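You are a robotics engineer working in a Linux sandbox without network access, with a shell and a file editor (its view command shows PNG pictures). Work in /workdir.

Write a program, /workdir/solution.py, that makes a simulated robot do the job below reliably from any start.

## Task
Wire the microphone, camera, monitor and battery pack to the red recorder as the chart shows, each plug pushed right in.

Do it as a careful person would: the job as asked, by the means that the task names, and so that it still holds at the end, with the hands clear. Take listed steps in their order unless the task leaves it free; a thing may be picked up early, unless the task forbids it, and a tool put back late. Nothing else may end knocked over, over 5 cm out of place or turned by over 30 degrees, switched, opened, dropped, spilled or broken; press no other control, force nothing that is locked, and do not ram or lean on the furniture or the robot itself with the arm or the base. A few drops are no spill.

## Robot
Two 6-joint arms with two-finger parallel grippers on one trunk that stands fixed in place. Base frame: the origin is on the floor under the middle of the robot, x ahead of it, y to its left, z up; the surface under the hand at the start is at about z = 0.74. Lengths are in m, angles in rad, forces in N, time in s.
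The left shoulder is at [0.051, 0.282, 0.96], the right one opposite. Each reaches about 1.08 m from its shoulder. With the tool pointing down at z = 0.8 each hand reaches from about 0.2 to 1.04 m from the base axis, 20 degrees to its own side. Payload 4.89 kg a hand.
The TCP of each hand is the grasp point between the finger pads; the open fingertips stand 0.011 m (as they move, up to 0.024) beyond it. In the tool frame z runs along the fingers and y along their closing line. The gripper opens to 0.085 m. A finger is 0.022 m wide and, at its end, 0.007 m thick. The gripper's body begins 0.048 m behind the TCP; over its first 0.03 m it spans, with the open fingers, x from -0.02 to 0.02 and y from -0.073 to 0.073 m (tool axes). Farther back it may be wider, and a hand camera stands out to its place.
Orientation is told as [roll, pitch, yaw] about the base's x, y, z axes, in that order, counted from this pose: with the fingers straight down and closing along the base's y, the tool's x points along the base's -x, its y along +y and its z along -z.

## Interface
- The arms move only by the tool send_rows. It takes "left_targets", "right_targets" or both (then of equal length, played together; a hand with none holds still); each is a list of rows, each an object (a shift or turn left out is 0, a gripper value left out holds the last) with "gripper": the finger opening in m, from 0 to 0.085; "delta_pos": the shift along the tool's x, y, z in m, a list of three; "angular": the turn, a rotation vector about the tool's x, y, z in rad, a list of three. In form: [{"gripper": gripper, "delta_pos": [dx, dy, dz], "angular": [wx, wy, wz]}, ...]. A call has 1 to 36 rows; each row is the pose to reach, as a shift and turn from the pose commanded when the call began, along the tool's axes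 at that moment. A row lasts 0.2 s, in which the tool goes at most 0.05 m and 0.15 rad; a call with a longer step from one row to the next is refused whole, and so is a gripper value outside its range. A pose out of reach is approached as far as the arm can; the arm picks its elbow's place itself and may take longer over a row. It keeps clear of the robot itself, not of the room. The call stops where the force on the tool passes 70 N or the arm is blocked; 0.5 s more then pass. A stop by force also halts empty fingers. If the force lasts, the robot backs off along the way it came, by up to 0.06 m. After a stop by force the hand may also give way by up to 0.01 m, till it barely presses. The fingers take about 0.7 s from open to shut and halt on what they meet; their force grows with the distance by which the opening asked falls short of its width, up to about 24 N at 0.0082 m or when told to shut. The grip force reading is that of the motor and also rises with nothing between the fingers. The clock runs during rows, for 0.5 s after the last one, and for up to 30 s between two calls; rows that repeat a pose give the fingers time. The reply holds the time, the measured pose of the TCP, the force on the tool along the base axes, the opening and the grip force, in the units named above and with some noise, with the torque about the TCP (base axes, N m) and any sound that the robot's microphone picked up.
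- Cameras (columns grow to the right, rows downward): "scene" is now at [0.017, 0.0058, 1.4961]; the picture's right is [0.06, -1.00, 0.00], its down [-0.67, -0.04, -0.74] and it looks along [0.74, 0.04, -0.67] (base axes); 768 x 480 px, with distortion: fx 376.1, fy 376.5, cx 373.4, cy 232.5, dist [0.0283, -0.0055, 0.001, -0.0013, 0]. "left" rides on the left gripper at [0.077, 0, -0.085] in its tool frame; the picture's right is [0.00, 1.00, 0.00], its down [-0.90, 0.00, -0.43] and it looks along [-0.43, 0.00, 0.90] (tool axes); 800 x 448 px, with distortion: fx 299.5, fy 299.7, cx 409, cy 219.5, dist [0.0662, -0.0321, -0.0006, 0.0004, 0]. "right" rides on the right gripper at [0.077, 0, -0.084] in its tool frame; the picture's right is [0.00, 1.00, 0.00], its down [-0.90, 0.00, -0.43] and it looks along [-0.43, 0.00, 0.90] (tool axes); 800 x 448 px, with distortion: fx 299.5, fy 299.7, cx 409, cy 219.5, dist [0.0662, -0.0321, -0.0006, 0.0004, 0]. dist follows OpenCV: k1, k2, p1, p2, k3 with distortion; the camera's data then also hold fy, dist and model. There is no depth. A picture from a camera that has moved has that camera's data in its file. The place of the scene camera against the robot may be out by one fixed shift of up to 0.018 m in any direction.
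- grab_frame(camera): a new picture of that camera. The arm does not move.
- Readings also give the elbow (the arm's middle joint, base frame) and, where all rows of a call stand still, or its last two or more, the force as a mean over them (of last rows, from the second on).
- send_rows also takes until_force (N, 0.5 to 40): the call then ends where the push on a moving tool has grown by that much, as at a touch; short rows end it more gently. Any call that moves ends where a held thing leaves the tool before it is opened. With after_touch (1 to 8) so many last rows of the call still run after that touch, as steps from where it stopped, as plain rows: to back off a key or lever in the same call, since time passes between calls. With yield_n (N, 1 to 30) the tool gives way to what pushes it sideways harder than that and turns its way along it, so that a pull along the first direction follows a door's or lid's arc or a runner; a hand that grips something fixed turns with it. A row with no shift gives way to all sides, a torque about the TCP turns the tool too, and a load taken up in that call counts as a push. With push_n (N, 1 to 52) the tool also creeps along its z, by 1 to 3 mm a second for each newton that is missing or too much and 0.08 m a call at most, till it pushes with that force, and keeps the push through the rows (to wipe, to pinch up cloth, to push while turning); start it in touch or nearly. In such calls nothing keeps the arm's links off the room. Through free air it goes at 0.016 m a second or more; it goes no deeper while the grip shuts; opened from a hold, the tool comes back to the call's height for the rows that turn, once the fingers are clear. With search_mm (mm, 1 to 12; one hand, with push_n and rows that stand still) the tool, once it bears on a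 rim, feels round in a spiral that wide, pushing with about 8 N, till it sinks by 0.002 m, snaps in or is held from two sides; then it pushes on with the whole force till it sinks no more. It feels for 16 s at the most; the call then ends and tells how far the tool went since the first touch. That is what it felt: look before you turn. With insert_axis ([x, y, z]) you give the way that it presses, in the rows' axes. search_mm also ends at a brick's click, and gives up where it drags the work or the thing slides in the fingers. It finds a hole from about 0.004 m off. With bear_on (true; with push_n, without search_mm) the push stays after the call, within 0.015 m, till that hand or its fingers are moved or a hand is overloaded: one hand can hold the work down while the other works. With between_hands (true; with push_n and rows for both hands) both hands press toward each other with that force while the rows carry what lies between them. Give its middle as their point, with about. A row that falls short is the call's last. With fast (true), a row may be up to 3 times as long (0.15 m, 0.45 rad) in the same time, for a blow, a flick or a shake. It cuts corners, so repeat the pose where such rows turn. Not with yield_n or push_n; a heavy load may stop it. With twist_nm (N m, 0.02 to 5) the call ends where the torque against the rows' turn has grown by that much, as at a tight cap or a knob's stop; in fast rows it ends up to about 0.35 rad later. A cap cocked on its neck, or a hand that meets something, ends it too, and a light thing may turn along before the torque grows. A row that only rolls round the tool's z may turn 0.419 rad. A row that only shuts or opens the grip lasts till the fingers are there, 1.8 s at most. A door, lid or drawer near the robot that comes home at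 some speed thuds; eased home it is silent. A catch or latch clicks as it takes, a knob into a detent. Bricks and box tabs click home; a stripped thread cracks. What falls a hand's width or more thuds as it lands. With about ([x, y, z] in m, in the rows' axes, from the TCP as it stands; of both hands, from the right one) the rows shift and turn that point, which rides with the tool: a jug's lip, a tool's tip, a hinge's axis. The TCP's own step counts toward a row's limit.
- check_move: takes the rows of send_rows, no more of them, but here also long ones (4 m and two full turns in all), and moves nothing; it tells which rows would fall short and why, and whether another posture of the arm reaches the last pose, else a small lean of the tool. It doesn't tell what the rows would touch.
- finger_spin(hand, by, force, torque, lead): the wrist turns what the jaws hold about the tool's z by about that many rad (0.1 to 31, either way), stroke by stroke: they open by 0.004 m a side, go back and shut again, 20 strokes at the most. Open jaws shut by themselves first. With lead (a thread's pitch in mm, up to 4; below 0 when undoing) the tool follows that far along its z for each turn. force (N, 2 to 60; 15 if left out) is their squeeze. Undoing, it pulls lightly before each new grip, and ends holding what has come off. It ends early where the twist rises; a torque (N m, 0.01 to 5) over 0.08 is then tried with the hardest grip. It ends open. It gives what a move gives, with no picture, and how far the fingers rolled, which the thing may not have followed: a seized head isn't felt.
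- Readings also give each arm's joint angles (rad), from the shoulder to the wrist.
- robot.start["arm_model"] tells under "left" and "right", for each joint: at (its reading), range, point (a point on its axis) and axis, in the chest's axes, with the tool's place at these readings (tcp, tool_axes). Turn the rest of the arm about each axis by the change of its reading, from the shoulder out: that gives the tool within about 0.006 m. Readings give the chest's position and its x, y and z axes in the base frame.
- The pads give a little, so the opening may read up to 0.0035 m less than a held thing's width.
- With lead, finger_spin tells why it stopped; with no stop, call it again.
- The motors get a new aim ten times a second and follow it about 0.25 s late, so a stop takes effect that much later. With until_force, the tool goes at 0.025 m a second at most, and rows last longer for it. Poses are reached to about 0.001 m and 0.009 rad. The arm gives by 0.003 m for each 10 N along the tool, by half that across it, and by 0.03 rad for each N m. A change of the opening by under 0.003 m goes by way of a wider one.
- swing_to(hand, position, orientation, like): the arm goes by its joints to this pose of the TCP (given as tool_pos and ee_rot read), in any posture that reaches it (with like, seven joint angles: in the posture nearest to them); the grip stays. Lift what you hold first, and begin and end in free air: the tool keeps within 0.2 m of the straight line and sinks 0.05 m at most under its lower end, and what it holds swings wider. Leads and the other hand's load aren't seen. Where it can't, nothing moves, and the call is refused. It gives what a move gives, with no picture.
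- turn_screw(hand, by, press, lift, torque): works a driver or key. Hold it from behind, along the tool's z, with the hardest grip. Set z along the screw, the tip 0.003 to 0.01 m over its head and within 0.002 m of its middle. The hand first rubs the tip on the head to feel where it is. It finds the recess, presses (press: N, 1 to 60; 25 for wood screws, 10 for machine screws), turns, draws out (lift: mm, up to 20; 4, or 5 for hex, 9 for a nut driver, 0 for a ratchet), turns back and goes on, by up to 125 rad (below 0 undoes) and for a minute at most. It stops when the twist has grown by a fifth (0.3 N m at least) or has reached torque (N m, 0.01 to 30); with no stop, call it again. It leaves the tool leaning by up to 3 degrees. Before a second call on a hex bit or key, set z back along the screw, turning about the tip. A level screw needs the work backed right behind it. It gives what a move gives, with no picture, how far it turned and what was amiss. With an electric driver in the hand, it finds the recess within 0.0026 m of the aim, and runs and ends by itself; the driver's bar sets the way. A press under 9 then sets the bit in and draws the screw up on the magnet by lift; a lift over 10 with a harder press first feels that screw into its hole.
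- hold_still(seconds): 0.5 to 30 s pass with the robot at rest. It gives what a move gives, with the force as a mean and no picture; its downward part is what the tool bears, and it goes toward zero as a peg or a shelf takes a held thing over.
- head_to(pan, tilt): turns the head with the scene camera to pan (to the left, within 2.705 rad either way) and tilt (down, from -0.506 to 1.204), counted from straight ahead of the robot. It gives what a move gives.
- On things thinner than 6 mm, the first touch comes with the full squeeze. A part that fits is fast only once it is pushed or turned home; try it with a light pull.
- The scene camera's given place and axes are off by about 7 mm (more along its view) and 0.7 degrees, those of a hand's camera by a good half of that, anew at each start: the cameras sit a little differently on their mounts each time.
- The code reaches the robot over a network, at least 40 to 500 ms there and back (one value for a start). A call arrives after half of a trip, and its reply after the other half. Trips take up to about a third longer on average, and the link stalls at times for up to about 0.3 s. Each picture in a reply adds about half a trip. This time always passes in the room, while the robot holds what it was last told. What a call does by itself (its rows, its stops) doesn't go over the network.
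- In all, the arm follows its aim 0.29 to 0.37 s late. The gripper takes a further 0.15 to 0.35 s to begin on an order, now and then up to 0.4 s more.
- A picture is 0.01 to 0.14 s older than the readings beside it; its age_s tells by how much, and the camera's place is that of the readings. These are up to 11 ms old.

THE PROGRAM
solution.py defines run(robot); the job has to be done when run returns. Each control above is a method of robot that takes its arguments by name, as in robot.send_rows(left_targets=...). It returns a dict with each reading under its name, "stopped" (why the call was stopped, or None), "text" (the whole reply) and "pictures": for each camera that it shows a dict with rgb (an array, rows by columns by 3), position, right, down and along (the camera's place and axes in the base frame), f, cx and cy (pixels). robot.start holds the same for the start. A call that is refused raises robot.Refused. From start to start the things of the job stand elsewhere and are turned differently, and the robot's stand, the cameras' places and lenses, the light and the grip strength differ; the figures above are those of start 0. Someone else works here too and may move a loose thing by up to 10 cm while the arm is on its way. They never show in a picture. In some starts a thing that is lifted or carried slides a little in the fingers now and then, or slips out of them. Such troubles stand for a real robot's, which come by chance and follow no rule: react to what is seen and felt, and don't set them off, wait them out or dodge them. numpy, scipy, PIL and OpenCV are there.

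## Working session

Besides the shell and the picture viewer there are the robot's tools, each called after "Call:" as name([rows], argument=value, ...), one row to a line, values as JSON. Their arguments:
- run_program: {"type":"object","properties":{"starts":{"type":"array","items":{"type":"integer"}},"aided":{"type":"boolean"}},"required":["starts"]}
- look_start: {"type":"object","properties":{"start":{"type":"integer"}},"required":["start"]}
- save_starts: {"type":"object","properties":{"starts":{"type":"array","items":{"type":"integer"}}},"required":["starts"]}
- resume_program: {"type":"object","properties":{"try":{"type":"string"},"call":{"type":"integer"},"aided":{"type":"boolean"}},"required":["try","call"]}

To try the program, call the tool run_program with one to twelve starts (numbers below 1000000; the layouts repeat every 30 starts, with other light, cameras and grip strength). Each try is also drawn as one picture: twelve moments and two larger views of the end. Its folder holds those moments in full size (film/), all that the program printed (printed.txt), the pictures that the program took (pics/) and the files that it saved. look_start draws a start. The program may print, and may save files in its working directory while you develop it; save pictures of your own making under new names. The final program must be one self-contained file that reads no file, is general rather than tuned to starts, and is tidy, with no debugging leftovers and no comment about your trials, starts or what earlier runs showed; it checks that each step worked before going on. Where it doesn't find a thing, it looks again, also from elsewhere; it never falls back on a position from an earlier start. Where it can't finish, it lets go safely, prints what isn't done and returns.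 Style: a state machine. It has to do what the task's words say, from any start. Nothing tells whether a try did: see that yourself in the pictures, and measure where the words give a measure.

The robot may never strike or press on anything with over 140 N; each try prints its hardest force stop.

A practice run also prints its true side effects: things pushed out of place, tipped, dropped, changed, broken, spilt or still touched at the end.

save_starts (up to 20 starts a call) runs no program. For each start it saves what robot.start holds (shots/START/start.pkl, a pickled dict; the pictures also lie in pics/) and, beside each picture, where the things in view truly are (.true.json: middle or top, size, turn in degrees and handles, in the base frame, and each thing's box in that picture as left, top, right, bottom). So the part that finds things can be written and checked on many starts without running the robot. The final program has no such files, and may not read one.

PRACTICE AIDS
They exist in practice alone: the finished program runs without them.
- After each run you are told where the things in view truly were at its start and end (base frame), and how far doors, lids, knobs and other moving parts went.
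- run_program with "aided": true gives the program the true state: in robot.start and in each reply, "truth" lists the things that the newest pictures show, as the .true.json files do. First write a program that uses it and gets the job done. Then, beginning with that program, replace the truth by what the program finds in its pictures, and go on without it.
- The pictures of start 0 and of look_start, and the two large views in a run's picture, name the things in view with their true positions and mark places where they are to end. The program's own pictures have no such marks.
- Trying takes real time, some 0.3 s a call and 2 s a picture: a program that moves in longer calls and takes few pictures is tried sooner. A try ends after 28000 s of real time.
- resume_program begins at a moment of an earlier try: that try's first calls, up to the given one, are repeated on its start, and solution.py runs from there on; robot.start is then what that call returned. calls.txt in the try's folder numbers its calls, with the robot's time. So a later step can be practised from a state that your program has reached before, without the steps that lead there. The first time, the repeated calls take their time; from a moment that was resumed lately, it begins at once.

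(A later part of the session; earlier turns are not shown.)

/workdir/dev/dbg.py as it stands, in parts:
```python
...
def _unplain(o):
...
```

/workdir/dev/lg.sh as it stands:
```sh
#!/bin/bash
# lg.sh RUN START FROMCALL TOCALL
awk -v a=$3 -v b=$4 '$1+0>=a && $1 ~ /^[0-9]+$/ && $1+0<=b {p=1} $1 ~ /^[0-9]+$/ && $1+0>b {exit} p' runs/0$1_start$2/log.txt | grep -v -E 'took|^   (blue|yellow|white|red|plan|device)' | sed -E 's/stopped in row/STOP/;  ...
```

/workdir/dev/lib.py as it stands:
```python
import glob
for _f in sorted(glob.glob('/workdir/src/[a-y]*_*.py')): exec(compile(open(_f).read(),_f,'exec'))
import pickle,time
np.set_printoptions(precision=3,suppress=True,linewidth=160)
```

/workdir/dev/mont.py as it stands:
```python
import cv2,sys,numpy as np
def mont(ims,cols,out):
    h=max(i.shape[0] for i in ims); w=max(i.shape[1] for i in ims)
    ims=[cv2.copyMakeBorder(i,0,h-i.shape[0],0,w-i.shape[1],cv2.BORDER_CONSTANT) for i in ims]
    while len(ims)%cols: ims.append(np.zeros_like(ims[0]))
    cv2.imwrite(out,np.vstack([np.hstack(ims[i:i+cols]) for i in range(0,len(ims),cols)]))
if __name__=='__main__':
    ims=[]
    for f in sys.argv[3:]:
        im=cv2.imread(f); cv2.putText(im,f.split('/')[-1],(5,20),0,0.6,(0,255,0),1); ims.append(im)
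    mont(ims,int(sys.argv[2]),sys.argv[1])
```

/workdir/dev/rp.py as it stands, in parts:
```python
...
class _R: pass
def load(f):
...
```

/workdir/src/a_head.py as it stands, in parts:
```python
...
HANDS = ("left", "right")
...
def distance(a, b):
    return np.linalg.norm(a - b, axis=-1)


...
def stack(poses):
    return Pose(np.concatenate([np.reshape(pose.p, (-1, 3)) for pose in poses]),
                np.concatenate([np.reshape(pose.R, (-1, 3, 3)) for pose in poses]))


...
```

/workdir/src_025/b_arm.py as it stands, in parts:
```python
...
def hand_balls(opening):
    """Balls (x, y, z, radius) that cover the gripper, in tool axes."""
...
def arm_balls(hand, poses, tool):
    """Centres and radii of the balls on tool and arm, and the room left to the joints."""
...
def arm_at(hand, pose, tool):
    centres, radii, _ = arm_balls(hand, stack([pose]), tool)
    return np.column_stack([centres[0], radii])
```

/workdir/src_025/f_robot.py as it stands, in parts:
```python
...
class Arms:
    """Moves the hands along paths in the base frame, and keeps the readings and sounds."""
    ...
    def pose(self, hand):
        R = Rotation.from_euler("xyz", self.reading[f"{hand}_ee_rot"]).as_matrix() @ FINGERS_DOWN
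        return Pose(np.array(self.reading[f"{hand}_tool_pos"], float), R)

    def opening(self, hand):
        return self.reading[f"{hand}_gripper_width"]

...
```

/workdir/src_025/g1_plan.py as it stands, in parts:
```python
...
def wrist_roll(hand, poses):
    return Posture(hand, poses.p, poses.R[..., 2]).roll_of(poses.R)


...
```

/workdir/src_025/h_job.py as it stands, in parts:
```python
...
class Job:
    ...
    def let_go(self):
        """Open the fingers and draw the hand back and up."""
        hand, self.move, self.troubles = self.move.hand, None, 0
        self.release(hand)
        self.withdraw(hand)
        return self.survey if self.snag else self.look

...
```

View /workdir/view/a.png

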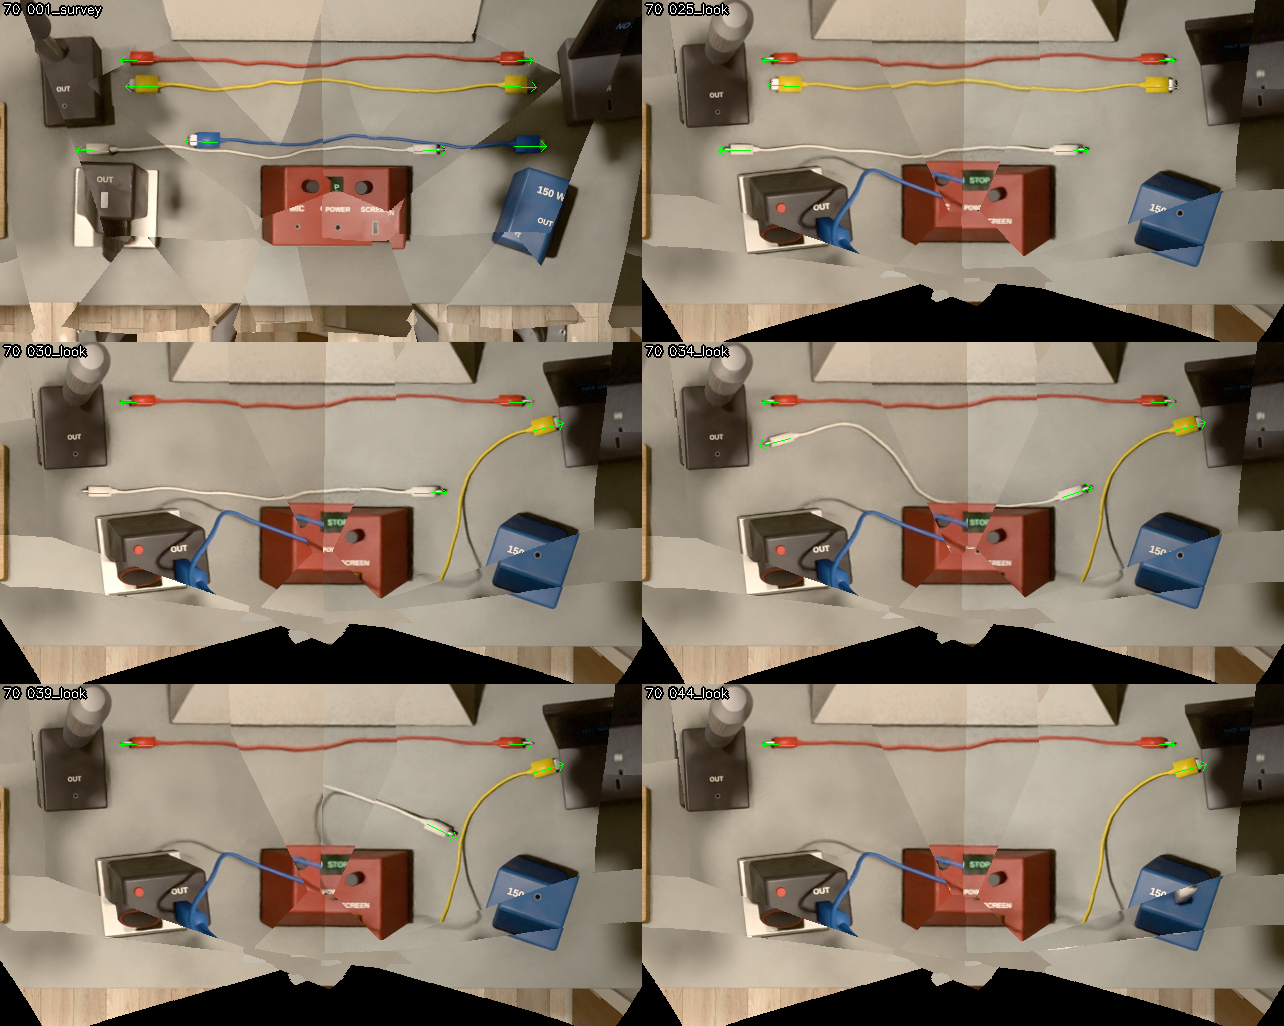

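```bash
cd /workdir; sed -n '58,64p;118,124p' runs/025_start77/calls.txt | cut -c1-400; cat > dev/blk.py <<'E'
exec(open('dev/lib.py').read()); exec(open('dev/rp.py').read())
for f in ['runs/025_start77/005_recover.pkl','runs/025_start69/005_recover.pkl']+sorted(glob.glob('runs/025_*/*let_go.pkl')):
    d=pickle.load(open(f,'rb')); b=_unplain(d['before'])
    if 'recover' not in f: continue
    ro=_R(); ro.start=b['reading']; A=Arms(ro); B={h:arm_at(h,A.pose(h),hand_balls(A.opening(h))) for h in HANDS}
    G=distance(B['left'][:,None,:3],B['right'][None,:,:3])-B['left'][:,None,3]-B['right'][None,:,3]; i,j=np.unravel_index(G.argmin(),G.shape)
    print(f,G.min(),i,j,len(G),B['left'][i],B['right'][j])
    for h in HANDS: print('  ',h,A.pose(h).p,A.pose(h).R[:,2],'roll',wrist_roll(h,stack([A.pose(h)])),b['reading'][h+'_joint angles'],arm_balls(h,stack([A.pose(h)]),hand_balls(0))[2])
E
python3 dev/blk.py
```

```text
58 169.4 s send_rows
59 172.0 s send_rows
60 177.3 s send_rows
61 181.2 s send_rows
62 184.8 s send_rows
63 186.6 s send_rows
64 188.4 s send_rows
118 387.5 s send_rows
119 389.9 s send_rows
120 391.6 s send_rows
121 393.4 s send_rows
122 395.2 s send_rows
123 397.5 s send_rows
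124 400.2 s send_rows
runs/025_start77/005_recover.pkl 0.0013802232696461941 3 40 43 [ 0.752 -0.042  0.846  0.005] [ 0.752 -0.089  0.868  0.046]
   left [ 0.756 -0.022  0.854] [ 0.331 -0.796 -0.508] roll [-2.076] [0.182, 0.916, 0.0, 1.566, 3.227, 0.763, 2.075] [0.039]
   right [ 0.996 -0.038  0.789] [ 0.754  0.139 -0.642] roll [-0.327] [0.271, 1.333, 0.0, 0.749, 2.953, 1.637, 0.326] [0.052]
runs/025_start69/005_recover.pkl 0.09152408162680833 26 26 43 [0.808 0.093 0.927 0.021] [ 0.842 -0.023  0.872  0.021]
   left [0.728 0.111 0.828] [-0.021 -0.072 -0.997] roll [-3.061] [0.225, 0.74, 0.0, 1.379, 2.115, 1.496, 3.063] [-0.018]
   right [0.946 0.011 0.803] [ 0.246  0.433 -0.867] roll [-0.353] [0.225, 1.281, 0.0, 0.56, 2.213, 1.196, 0.354] [0.028]
```

```bash
cd /workdir; python3 dev/tv.py 25:66:1:5:10 25:89:1:9:13; dev/lg.sh 25 89 140 215 | grep -A45 hold_thing | tail -48
```

```text
(no output)
```

View /workdir/view/a.png

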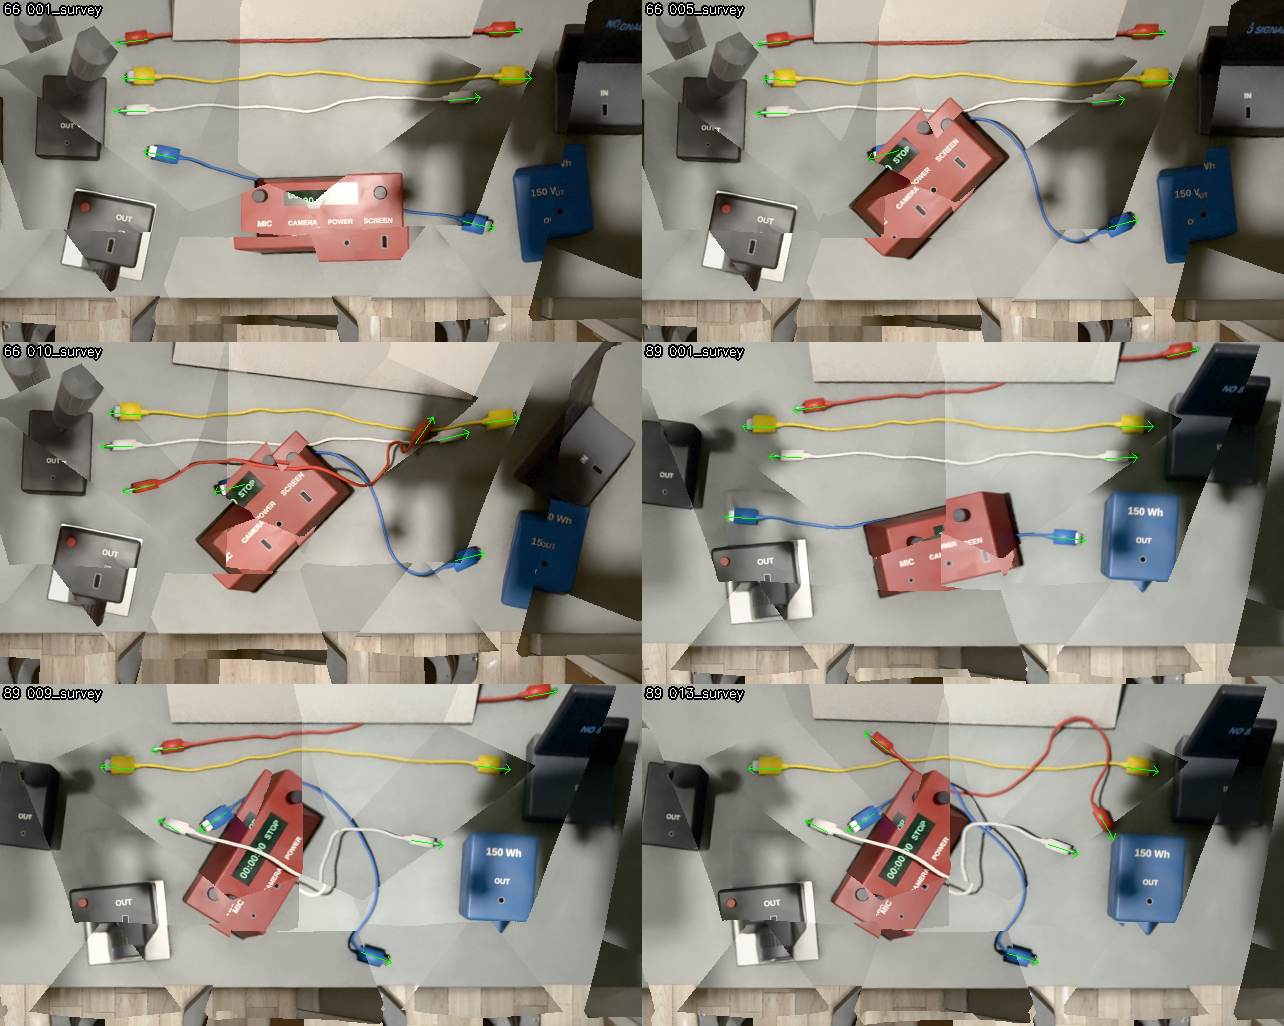

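```bash
cd /workdir; wc -l src/*; cat src/a_head.py src/b_arm.py src/c_route.py
```

```text
  175 src/a_head.py
  114 src/b_arm.py
  147 src/c_route.py
  181 src/d_view.py
  110 src/e1_devices.py
   60 src/e2_room.py
  232 src/e3_leads.py
   96 src/f_robot.py
  116 src/g1_plan.py
  244 src/g2_scene.py
  111 src/g3_snags.py
  414 src/h_job.py
 2000 total
"""Wire the microphone, camera, monitor and battery pack to the red recorder.

The program surveys the table with both hand cameras, then runs a state machine
that takes one plug at a time: look, choose, take, aim, insert, let go, look again.
A lead that is caught under the chart or a device is first drawn out with both hands.
"""
import itertools
from dataclasses import dataclass, field, replace

import cv2
import numpy as np
from scipy import fft
from scipy.ndimage import gaussian_filter, maximum_filter1d
from scipy.optimize import least_squares
from scipy.sparse.csgraph import connected_components
from scipy.spatial import cKDTree
from scipy.spatial.transform import Rotation

HANDS = ("left", "right")
SIDE = {"left": 1.0, "right": -1.0}
OTHER = {"left": "right", "right": "left"}
AHEAD, LEFT, UP = np.eye(3)
TABLE = 0.74


class Trouble(Exception):
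    """A step did not go as it should."""


# ------------------------------------------------------------------ the things

@dataclass(frozen=True)
class LeadKind:
    length: float   # of the cable between the plugs
    width: float    # of the plug's body
    tip: float      # length of the metal tip

    @property
    def flat(self):
        return self.width > THICK


THICK, BODY = 0.013, 0.030   # of every plug
CABLE = 0.006
LEADS = {
    "blue": LeadKind(0.40, 0.021, 0.009),
    "yellow": LeadKind(0.47, 0.021, 0.009),
    "white": LeadKind(0.41, 0.013, 0.010),
    "red": LeadKind(0.47, 0.013, 0.014),
}


@dataclass(frozen=True)
class Socket:
    device: str
    label: str
    colour: str
    u: float
    v: float

    def __str__(self):
        return f"{self.colour} plug in {self.device} {self.label}"


# The chart's wiring.
WIRING = {
    "blue": (Socket("recorder", "CAMERA", "blue", -0.023, -0.028),
             Socket("camera", "OUT", "blue", 0.0145, 0.010)),
    "yellow": (Socket("recorder", "SCREEN", "yellow", 0.069, -0.028),
               Socket("monitor", "IN", "yellow", 0.0, -0.036)),
    "white": (Socket("recorder", "POWER", "white", 0.023, -0.028),
              Socket("battery", "OUT", "white", 0.0, -0.026)),
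    "red": (Socket("recorder", "MIC", "red", -0.069, -0.028),
            Socket("microphone", "OUT", "red", 0.0, -0.036)),
}
# The recorder's flat plugs go first, as the hand must lean along its row of sockets
# for them, and the leads in front before those behind, so that none has to cross an arch.
SOCKETS = [WIRING[colour][end] for colour, end in (
    ("blue", 0), ("blue", 1), ("yellow", 0), ("white", 0),
    ("white", 1), ("yellow", 1), ("red", 0), ("red", 1))]

# Each device in its own axes (u along its labels, v away from its front): the
# height of the face with the sockets, and boxes (u0, u1, v0, v1, top) round it.
FACE = {"recorder": 0.0455, "camera": 0.0795, "battery": 0.0615,
        "microphone": 0.0275, "monitor": 0.0275}
SOLIDS = {
    "recorder": [(-0.100, 0.100, -0.052, 0.052, 0.046), (-0.085, 0.085, 0.017, 0.039, 0.055)],
    "camera": [(-0.045, 0.043, -0.011, 0.050, 0.082), (-0.028, 0.028, -0.056, -0.011, 0.072)],
    "battery": [(-0.040, 0.040, -0.052, 0.052, 0.062)],
    "microphone": [(-0.042, 0.042, -0.055, 0.055, 0.028), (-0.020, 0.020, 0.012, 0.052, 0.161)],
    "monitor": [(-0.062, 0.062, -0.055, 0.055, 0.028), (-0.062, 0.062, 0.024, 0.057, 0.055),
                (-0.062, 0.062, 0.031, 0.057, 0.080), (-0.062, 0.062, 0.038, 0.057, 0.110)],
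}
CAMERA_PLATE = (-0.059, -0.056, 0), (0.059, 0.056, 0.009)   # white, under the camera
CHART_WIDTH, CHART_SLOPE, CHART_DEPTH = 0.42, 0.305, 0.195
CHART_LEAN = np.radians(30)


# -------------------------------------------------------------------- geometry

def unit(v):
    v = np.asarray(v, float)
    return v / np.linalg.norm(v, axis=-1, keepdims=True)


def level(v):
    return np.asarray(v) * [1, 1, 0]


def distance(a, b):
    return np.linalg.norm(a - b, axis=-1)


def combinations(*values):
    """Every combination of the values, as one array for each of them."""
    return np.array(list(itertools.product(*values)), float).T


def turn(axis, angle):
    """Rotation matrices about an axis, for one angle or an array of them."""
    return Rotation.from_rotvec(np.asarray(axis) * np.asarray(angle)[..., None]).as_matrix()


def frame(z, x):
    """Axes with the given z and an x as near as can be to the given one."""
    z = unit(z)
    x = unit(x - z * np.sum(x * z, -1, keepdims=True))
    return np.stack([x, np.cross(z, x), z], -1)


def angle_between(a, b):
    """Angle of the rotation that takes axes a to axes b."""
    return np.arccos(np.clip((np.sum(a * b, (-1, -2)) - 1) / 2, -1, 1))


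@dataclass(frozen=True)
class Pose:
    """A place p and axes R; both may be stacks."""
    p: np.ndarray
    R: np.ndarray

    def __getitem__(self, index):
        return Pose(self.p[index], self.R[index])

    def __matmul__(self, other):
        return Pose(self.p + (self.R @ other.p[..., None])[..., 0], self.R @ other.R)

    def inverse(self):
        back = np.swapaxes(self.R, -1, -2)
        return Pose(-(back @ self.p[..., None])[..., 0], back)

    def shifted(self, step):
        p = self.p + step
        return Pose(p, np.broadcast_to(self.R, p.shape + (3,)))

    def points(self, local):
        return self.p[..., None, :] + np.asarray(local) @ np.swapaxes(self.R, -1, -2)

    def local(self, points):
        return (np.asarray(points) - self.p) @ self.R


def stack(poses):
    return Pose(np.concatenate([np.reshape(pose.p, (-1, 3)) for pose in poses]),
                np.concatenate([np.reshape(pose.R, (-1, 3, 3)) for pose in poses]))


def on_table(x, y, yaw):
    return Pose(np.array([x, y, TABLE]), turn(UP, yaw))


def yaw_of(direction):
    return np.arctan2(direction[..., 1], direction[..., 0])


# ---------------------------------------------------------- the arms as solids

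FINGERS_DOWN = np.diag([-1.0, 1.0, -1.0])
ARM_BASE = np.array([0.06, 0.42, 0.96])
UPPER_ARM, FOREARM, WRIST_OFFSET, WRIST_LINK, HAND_LENGTH = 0.425, 0.392, 0.134, 0.1, 0.242
FINGERTIP = 0.0235
ROLL_LIMIT = 2.88


def mirror(hand):
    return np.array([1.0, SIDE[hand], 1.0])


def tilted(hand, p, about_x, about_y, about_z):
    """A tool pose given in degrees for the left hand, mirrored for the right."""
    R = Rotation.from_euler("zxy", [about_z, about_x, about_y], degrees=True).as_matrix()
    m = mirror(hand)
    return Pose(np.asarray(p) * m, R @ FINGERS_DOWN * np.outer(m, m))


class Posture:
    """The arm's links for a stack of tool places and tool directions."""

    def __init__(self, hand, p, z):
        self.m = mirror(hand)
        z = z * self.m
        wrist = p * self.m - HAND_LENGTH * z - ARM_BASE
        radius = np.maximum(np.hypot(wrist[:, 0], wrist[:, 1]), 0.2)
        swing = yaw_of(wrist) + np.arcsin(WRIST_OFFSET / radius)
        self.out = np.column_stack([np.cos(swing), np.sin(swing), 0 * swing])
        self.across = np.cross(UP, self.out)
        self.z, self.wrist = z, wrist
        self.neutral_x = unit(np.cross(self.across, z))
        self.link = wrist + WRIST_LINK * self.neutral_x
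        x, height = np.sum(self.link * self.out, 1), self.link[:, 2]
        self.span = np.hypot(x, height)
        cos_bend = (self.span ** 2 - UPPER_ARM ** 2 - FOREARM ** 2) / (2 * UPPER_ARM * FOREARM)
        bend = np.arccos(np.clip(cos_bend, -1, 1))
        lift = np.arctan2(x, height) - np.arctan2(FOREARM * np.sin(bend),
                                                  UPPER_ARM + FOREARM * np.cos(bend))
        self.elbow = UPPER_ARM * (np.sin(lift)[:, None] * self.out + np.cos(lift)[:, None] * UP)
        # Room, in m, left to the stretched and folded elbow and to the straight wrist.
        self.room = np.minimum.reduce([UPPER_ARM + FOREARM - 0.004 - self.span, self.span - 0.25,
                                       0.2 * (0.92 - np.abs(np.sum(z * self.across, 1)))])

    def roll_of(self, R):
        x = R[..., 0] * self.m
        return np.arctan2(np.sum(x * np.cross(self.z, self.neutral_x), 1),
                          np.sum(x * self.neutral_x, 1))

    def axes_at(self, roll):
        x = (np.cos(roll)[:, None] * self.neutral_x
             + np.sin(roll)[:, None] * np.cross(self.z, self.neutral_x))
        return frame(self.z * self.m, x * self.m)

    def balls(self):
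        """Centres and radii of balls that cover the links up to the wrist."""
        across, link = self.across, self.link
        fore_end = link + 0.127 * across
        balls = [(t * self.elbow - 0.138 * across, 0.065) for t in (0.7, 1.0)]
        balls += [(self.elbow, 0.07)]
        balls += [(self.elbow + t * (fore_end - self.elbow), 0.05) for t in np.linspace(0.2, 1, 7)]
        balls += [(link + t * across, 0.046) for t in (0.15, 0.065, 0.0)]
        balls += [(link + t * self.neutral_x, 0.045) for t in (0.025, -0.05)]
        centres = np.stack([centre for centre, _ in balls], 1)
        return (centres + ARM_BASE) * self.m, np.array([radius for _, radius in balls])


def hand_balls(opening):
    """Balls (x, y, z, radius) that cover the gripper, in tool axes."""
    half = opening / 2
    finger = [(x, half + y, z, r) for x in (-0.006, 0.006)
              for y, z, r in ((0.003, 0.019, 0.005), (0.005, 0.008, 0.007), (0.006, -0.004, 0.007))]
    finger += [(0, 0.6 * half + 0.018, -0.022, 0.016), (0, 0.4 * half + 0.030, -0.046, 0.019),
               (0, 0.048, -0.070, 0.020)]
    body = [(0, 0, -0.062, 0.026), (0, 0, -0.09, 0.038), (-0.036, 0, -0.102, 0.022)]
    body += [(0, 0, z, 0.043) for z in np.linspace(-0.125, -0.275, 5)]
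    camera = [(0.082, 0, -0.100, 0.021), (0.056, 0, -0.114, 0.014)]
    return np.array(finger + [(x, -y, z, r) for x, y, z, r in finger] + body + camera)


def finger_balls(opening):
    return hand_balls(opening)[np.r_[0:6, 9:15]]


def body_balls(opening):
    return np.delete(hand_balls(opening), np.r_[0:6, 9:15], 0)


def plug_balls(kind):
    """Balls that cover a plug, in its axes: z toward the tip, y across its width."""
    side = (kind.width - THICK) / 2
    balls = [(0, y, z, 0.0068) for y in {-side, side} for z in (-0.009, 0, 0.009)]
    return np.array(balls + [(0, 0, BODY / 2 + kind.tip - 0.003, 0.003), (0, 0, -0.021, 0.004)])


def placed(pose, balls):
    return np.column_stack([pose.points(balls[:, :3]), balls[:, 3]])


def arm_balls(hand, poses, tool):
    """Centres and radii of the balls on tool and arm, and the room left to the joints."""
    posture = Posture(hand, poses.p, poses.R[..., 2])
    centres, radii = posture.balls()
    room = np.minimum(posture.room, 0.1 * (ROLL_LIMIT - np.abs(posture.roll_of(poses.R))))
    return (np.concatenate([poses.points(tool[:, :3]), centres], 1),
            np.concatenate([tool[:, 3], radii]), room)


def arm_at(hand, pose, tool):
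    centres, radii, _ = arm_balls(hand, stack([pose]), tool)
    return np.column_stack([centres[0], radii])


# ------------------------------------------------------- obstacles and routes

ROW_SHIFT, ROW_TURN = 0.045, 0.14


def box(pose, low, high):
    low, high = np.array(low, float), np.array(high, float)
    return Pose(pose.points([(low + high) / 2])[0], pose.R), (high - low) / 2


def box_distance(solid, points):
    pose, half = solid
    beyond = np.abs(pose.local(points)) - half
    x, y, z = np.moveaxis(beyond, -1, 0)
    return np.sqrt(np.maximum(beyond, 0) ** 2 @ np.ones(3)) + np.minimum(np.maximum(np.maximum(x, y), z), 0)


def device_boxes(name, pose):
    return [box(pose, (u0, v0, 0), (u1, v1, top)) for u0, u1, v0, v1, top in SOLIDS[name]]


def chart_panel(chart):
    """Axes on the chart's face, at its foot: x to the right, y up the slope, z outward."""
    return chart @ Pose(np.zeros(3), turn(AHEAD, np.pi / 2 - CHART_LEAN))


def chart_boxes(chart):
    half = CHART_WIDTH / 2
    return [box(chart_panel(chart), (-half, 0, -0.06), (half, CHART_SLOPE, 0)),
            box(chart, (-half, 0.11, 0), (half, CHART_DEPTH, 0.19))]


class Obstacles:
    """The table, hard boxes and balls, and places on cables, which give way."""

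    def __init__(self, boxes, balls=(), cables=()):
        self.boxes, self.balls = boxes, np.reshape(balls, (-1, 4))
        self.ball_tree = cKDTree(self.balls[:, :3])
        self.cable_tree = cKDTree(np.reshape(cables, (-1, 3)))

    def clearance(self, centres, radii, table=True):
        """Least distance of each set of balls to anything hard."""
        gap, nearest = self.ball_tree.query(centres, distance_upper_bound=0.22)
        gap -= np.append(self.balls[:, 3], 0)[nearest]
        for solid in self.boxes:
            gap = np.minimum(gap, box_distance(solid, centres))
        if table:
            gap = np.minimum(gap, centres[..., 2] - TABLE)
        return (gap - radii).min(-1)

    def cable_clearance(self, centres, radii):
        gap, _ = self.cable_tree.query(centres, eps=0.05, distance_upper_bound=0.09)
        return (gap - radii).min(-1)


def nearness(gap, scale):
    """A cost that is 1 at a touch and grows e-fold for each scale nearer."""
    return np.exp(np.minimum(-gap / scale, 10))


def pressing(gap, scale):
    """A cost that fades before a touch and grows by 1 for each scale beyond it."""
    return np.logaddexp(0, -gap / scale)


def to_coordinates(hand, pose):
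    """Place, lean from the vertical and wrist roll: straight lines in these suit the arm."""
    one = stack([pose])
    z = pose.R[:, 2]
    lean = z[:2] * np.arccos(np.clip(-z[2], -1, 1)) / max(np.hypot(*z[:2]), 1e-9)
    return np.r_[pose.p, lean, Posture(hand, one.p, one.R[..., 2]).roll_of(one.R)]


def from_coordinates(hand, c):
    lean = np.hypot(c[:, 3], c[:, 4])
    z = np.column_stack([c[:, 3:5] * np.sinc(lean / np.pi)[:, None], -np.cos(lean)])
    return Pose(c[:, :3], Posture(hand, c[:, :3], z).axes_at(c[:, 5]))


def along_corners(corners, steps):
    t = np.linspace(0, 1, steps, endpoint=False)[:, None]
    legs = corners[..., :-1, None, :] + t * np.diff(corners, axis=-2)[..., None, :]
    return np.concatenate([legs.reshape(*corners.shape[:-2], -1, 6), corners[..., -1:, :]], -2)


def rows_between(poses):
    """The share of a row that each step of a path takes."""
    return np.maximum(np.linalg.norm(np.diff(poses.p, axis=-2), axis=-1) / ROW_SHIFT,
                      angle_between(poses.R[..., 1:, :, :], poses.R[..., :-1, :, :]) / ROW_TURN)


def find_route(hand, start, goal, tool, obstacles, rng, tether=None):
    """A dense path of tool poses that is short and keeps well clear, or None.

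    A tether (place, length) keeps the fingertips within a cable's length of a place.
    """
    a, b = to_coordinates(hand, start), to_coordinates(hand, goal)
    centres, radii, room = arm_balls(hand, stack([start, goal]), tool)
    least_gap = min(0.004, obstacles.clearance(centres, radii).min() - 0.001)
    least_room = min(0, room[0] - 0.001)

    def judge(vias, steps):
        ends = np.broadcast_to(a, (len(vias), 1, 6)), np.broadcast_to(b, (len(vias), 1, 6))
        c = along_corners(np.concatenate([ends[0], vias, ends[1]], 1), steps)
        poses = from_coordinates(hand, c.reshape(-1, 6))
        centres, radii, room = arm_balls(hand, poses, tool)
        gap = obstacles.clearance(centres, radii)
        barred = (gap < least_gap) | (room < least_room)
        pain = 40 * nearness(gap, 0.008) + 30 * nearness(room, 0.002) + 200 * barred
        pain += 30 * pressing(obstacles.cable_clearance(centres, radii), 0.01)
        if tether:
            tips = poses.p + FINGERTIP * poses.R[..., 2]
            pain += 3000 * np.maximum(distance(tips, tether[0]) - tether[1], 0)
        shape = c.shape[:2]
        poses = Pose(poses.p.reshape(*shape, 3), poses.R.reshape(*shape, 3, 3))
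        pain = pain.reshape(shape)
        cost = np.sum(rows_between(poses) * (1 + np.maximum(pain[:, 1:], pain[:, :-1])), 1)
        return cost, barred.reshape(shape).any(1), poses

    def ways_out(end, pose, other):
        back, rise, share = rng.uniform(0, (0.14, 0.2, 0.4), (70, 3)).T[..., None] * (
            rng.random((3, 70, 1)) < 0.7)
        return end + np.r_[UP, 0, 0, 0] * rise - np.r_[pose.R[:, 2], 0, 0, 0] * back + share * (other - end)

    spread = np.array([0.04, 0.04, 0.04, 0.2, 0.2, 0.2]) + 0.1 * np.abs(b - a)
    for _ in range(3):
        vias = np.stack([ways_out(a, start, b), ways_out(b, goal, a)], 1)
        for size in (1, 0.8, 0.5, 0.3):
            best = vias[np.argsort(judge(vias, 11)[0])[:6]]
            steps = size * spread * rng.standard_normal((36, 2, 6)) * (rng.random((36, 2, 6)) < 0.5)
            vias = np.concatenate([best, np.tile(best, (6, 1, 1)) + steps])
        cost, barred, paths = judge(vias[np.argsort(judge(vias, 11)[0])[:4]], 60)
        if not barred.all():
            return paths[np.argmin(np.where(barred, np.inf, cost))]
    return None


def straight_path(*corners):
    """A dense path through poses, straight from each to the next."""
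    t = np.linspace(0, 1, 41)
    legs = []
    for a, b in zip(corners, corners[1:]):
        rotation = Rotation.from_matrix(a.R.T @ b.R).as_rotvec()
        legs.append(Pose(a.p + t[:, None] * (b.p - a.p), a.R @ turn(rotation, t)))
    return stack(legs)
```

```bash
cd /workdir; cat src/f_robot.py src/g1_plan.py
```

```text
# -------------------------------------------------------------------- the robot

class Arms:
    """Moves the hands along paths in the base frame, and keeps the readings and sounds."""

    def __init__(self, robot):
        self.robot, self.reading = robot, robot.start
        self.snaps = self.pops = 0   # a plug snaps as it goes home and pops as it comes loose

    def listen(self, reply):
        heard = str(reply.get("heard"))
        self.snaps += heard.count("snap")
        self.pops += heard.count("pop")
        return reply

    def picture(self, hand):
        return self.listen(self.robot.grab_frame(camera=hand))["pictures"][hand]

    def pose(self, hand):
        R = Rotation.from_euler("xyz", self.reading[f"{hand}_ee_rot"]).as_matrix() @ FINGERS_DOWN
        return Pose(np.array(self.reading[f"{hand}_tool_pos"], float), R)

    def opening(self, hand):
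        return self.reading[f"{hand}_gripper_width"]

    def force(self, hand):
        return np.linalg.norm(self.reading[f"{hand}_ft_force"])

    def send(self, rows, **options):
        targets = {f"{hand}_targets": hand_rows for hand, hand_rows in rows.items()}
        try:
            self.reading = self.listen(self.robot.send_rows(**targets, **options))
        except self.robot.Refused as refusal:
            raise Trouble(f"a move was refused: {refusal}") from refusal
        return self.reading["stopped"]

    def rows_to(self, hand, poses, opening):
        steps = self.pose(hand).inverse() @ poses
        rows = [{"delta_pos": p.tolist(), "angular": w.tolist()}
                for p, w in zip(steps.p, Rotation.from_matrix(steps.R).as_rotvec())]
        return rows if opening is None else [dict(row, gripper=opening) for row in rows]

    def follow(self, paths, opening=None, pace=1.0, settle=0, **options):
        """Play dense paths, one a hand; returns why the move stopped, or None."""
        progress = {hand: np.r_[0, np.cumsum(rows_between(path))] for hand, path in paths.items()}
        count = max(1, int(np.ceil(max(s[-1] for s in progress.values()) / pace / 0.93)))
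        shares = np.minimum(np.arange(1, count + settle + 1) / count, 1)
        for part in np.array_split(shares, int(np.ceil(len(shares) / 36))):
            poses = {hand: path_at(path, progress[hand], part) for hand, path in paths.items()}
            stopped = self.send({hand: self.rows_to(hand, poses[hand], opening) for hand in paths},
                                **options)
            if stopped:
                return stopped
        for hand, path in paths.items():
            if distance(self.pose(hand).p, path.p[-1]) > 0.015:
                return f"the {hand} hand fell short"
        return None

    def line(self, hand, *goals, **options):
        return self.follow({hand: straight_path(self.pose(hand), *goals)}, **options)

    def line_exactly(self, hand, goal, **options):
        """A straight move, followed up until the readings agree with the goal."""
        stopped = self.line(hand, goal, settle=1, **options)
        for _ in range(2):
            if stopped or distance(self.pose(hand).p, goal.p) < 0.0008:
                break
            stopped = self.line(hand, goal, settle=1)
        return stopped

    def grip(self, hand, opening):
        self.send({hand: [{"gripper": opening}]})
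        return self.opening(hand)

    def shift(self, hand, step, **options):
        return self.line(hand, self.pose(hand).shifted(step), **options)

    def feel_down(self, hand, push, search):
        """Press what is held straight down, feeling round for a hole; tells whether it snapped in."""
        snaps = self.snaps
        self.send({hand: [{}] * 5}, push_n=push, search_mm=search,
                  insert_axis=(self.pose(hand).R.T @ -UP).tolist())
        return self.snaps > snaps


def path_at(path, progress, shares):
    index = np.interp(shares * progress[-1], progress + 1e-9 * np.arange(len(progress)),
                      np.arange(len(progress)))
    index[shares >= 1] = len(progress) - 1
    low = np.minimum(index.astype(int), len(progress) - 2)
    t = index - low
    a, b = path[low], path[low + 1]
    rotation = Rotation.from_matrix(np.swapaxes(a.R, 1, 2) @ b.R).as_rotvec()
    return Pose(a.p + t[:, None] * (b.p - a.p), a.R @ turn(rotation, t))


# ----------------------------------------------------------------------- grasps

HOVER, STAND_OFF = 0.07, 0.035
HOPELESS = 100
# The pitch is the angle from the plug's axis to the fingers.  A plug that is to be
# wired must sit square in the pads, and the hand must clear the socket's device.
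FOR_WIRING = dict(pitches=range(25, 66, 10), yaws=(-10, 0, 10), rolls=(-7, 0, 7), flips=(0,))
FOR_SHIFTING = dict(pitches=range(40, 131, 10), yaws=(-20, -10, 0, 10, 20),
                    rolls=range(-30, 31, 6), flips=(0, 1))
FOR_PINCHING = dict(pitches=range(60, 121, 15), yaws=(-15, 0, 15), rolls=(-10, 0, 10), flips=(0, 1))


@dataclass
class Grasp:
    """One way, or a stack of ways, to take a plug."""
    tool: Pose      # where the fingers close
    held: Pose      # the plug in tool axes once the pads have squared it up
    width: float    # what the fingers close on
    opening: float  # of the fingers before that
    roll: float     # of the fingers about the plug, as they close
    cost: float

    def __getitem__(self, index):
        return Grasp(*(value[index] for value in vars(self).values()))

    def best(self):
        return self[np.argmin(self.cost)]


def fingertip_drop(R, opening):
    """How far the fingers' lowest corner lies below the middle between their ends."""
    return 0.011 * np.abs(R[..., 2, 0]) + (opening / 2 + 0.007) * np.abs(R[..., 2, 1])


def pose_cost(hand, poses, tool, obstacles):
    """A cost that is small where the hand is within reach and well clear of everything."""
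    centres, radii, room = arm_balls(hand, poses, tool)
    gap = obstacles.clearance(centres, radii)
    return (4 * nearness(gap, 0.006) + 4 * nearness(room, 0.004) + HOPELESS * ((gap < 0) | (room < 0.002))
            + 4 * pressing(obstacles.cable_clearance(centres, radii), 0.008))


def grasp_options(hand, plug, widths, obstacles, best_pitch, pitches, yaws, rolls, flips):
    """Grasps across a plug, whose widths are given along its y and its x."""
    quarter, *angles, flip = combinations(range(4), pitches, yaws, rolls, flips)
    sides = plug.R @ turn(UP, quarter * np.pi / 2)
    usable = (sides[:, 2, 0] > -0.3) & (np.abs(sides[:, 2, 1]) < 0.75)
    quarter, flip, sides = quarter[usable], flip[usable], sides[usable]
    pitch, yaw, roll = np.radians(angles)[:, usable]
    leaning = turn(LEFT, -pitch) @ turn(UP, flip * np.pi)
    R = sides @ turn(AHEAD, yaw) @ turn(UP, roll) @ leaning
    width = np.where(quarter % 2, widths[1], widths[0])
    opening = width + 0.009 + 0.002 * np.round((0.02 * np.abs(yaw) + 0.008 * np.abs(roll)) / 0.002)
    tips = plug.p + (sides @ np.column_stack([0.011 * np.abs(np.cos(pitch)) - 0.0055, 0 * pitch,
                                              0.003 * np.cos(pitch)])[..., None])[..., 0]
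    lift = np.maximum(TABLE + 0.001 + fingertip_drop(R, opening) - tips[:, 2], 0)
    tool = Pose(tips + np.outer(lift, UP) - FINGERTIP * R[..., 2], R)
    centre = (tool.inverse() @ plug).p * [1, 0, 1]
    held = Pose(centre, np.swapaxes(leaning, 1, 2) @ turn(UP, -quarter * np.pi / 2))
    cost = (np.abs(np.degrees(pitch) - best_pitch) / 12 + (yaw / 0.13) ** 2 + (roll / 0.13) ** 2
            + HOPELESS * (lift > 0.013) + flip)
    for size in np.unique(opening):
        these = opening == size
        fingers = np.vstack([finger_balls(size) - [0, 0, back, 0] for back in (0, 0.007, 0.02)])
        fingers = tool[these].points(fingers[:, :3]), fingers[:, 3]
        gap = obstacles.clearance(*fingers, table=False)
        cost[these] += 30 * nearness(gap, 0.0015) + HOPELESS * (gap < 0)
        cost[these] += 10 * ramp(obstacles.cable_clearance(*fingers), 0.0, -0.005)
        cost[these] += pose_cost(hand, tool[these], body_balls(size), obstacles)
        cost[these] += pose_cost(hand, tool[these].shifted(-STAND_OFF * R[these, :, 2]),
                                 hand_balls(size), obstacles) / 4
    return Grasp(tool, held, width, opening, roll, cost)


def pinch_options(hand, plug, cable, obstacles):
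    """For each of some places on the cable behind a plug, the best grasp on the cable there."""
    grasps = [grasp_options(hand, place, (CABLE, CABLE), obstacles, 90, **FOR_PINCHING).best()
              for place in trace_cable(cable, plug)]
    return [replace(grasp, held=grasp.tool.inverse() @ plug,
                    cost=grasp.cost + 6 + 50 * distance(grasp.tool.p, plug.p)) for grasp in grasps]


def carrying(grasp, kind):
    """Balls for the hand with a plug in it."""
    return np.vstack([hand_balls(grasp.width), placed(grasp.held, plug_balls(kind))])


def wrist_roll(hand, poses):
    return Posture(hand, poses.p, poses.R[..., 2]).roll_of(poses.R)


def plan_insertion(hand, grasp, socket, room, obstacles, other_end):
    """The best way round for a held plug to sit in a socket: its cost and the plug's turn."""
    spins = np.radians((0, 180) if LEADS[socket.colour].flat else range(0, 360, 15))
    tool = room.seated(socket, spins) @ grasp.held.inverse()
    opening = grasp.width + 0.009
    fingers = tool.points(finger_balls(opening)[:, :3]), finger_balls(opening)[:, 3]
    cost = pose_cost(hand, tool, body_balls(opening), obstacles)
    cost += 4 * nearness(obstacles.clearance(*fingers), 0.002)
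    cost += pose_cost(hand, tool.shifted(HOVER * UP), hand_balls(opening), obstacles) / 2
    cost += 0.6 * np.abs(wrist_roll(hand, tool) - wrist_roll(hand, stack([grasp.tool])))
    # The cable should fall away from the hand, not over it.
    away = unit(level(other_end - room.mouth(socket).p))
    cost += 3 * ramp(-unit(level(tool.R[..., 2])) @ away, -0.5, 1) ** 2
    return cost.min(), spins[np.argmin(cost)]


def laying(grasp, plug, spots):
    """Tool poses that put a plug, taken with this grasp, down at the spots."""
    R = spots.R @ frame(plug.R[:, 2], UP + 1e-6 * AHEAD).T @ grasp.tool.R
    tool = Pose(spots.p - (R @ grasp.held.p[:, None])[..., 0], R)
    tips = tool.p + FINGERTIP * R[..., 2]
    lift = np.maximum(TABLE + 0.002 + fingertip_drop(R, grasp.opening) - tips[..., 2], 0.001)
    return tool.shifted(lift[..., None] * UP)
```

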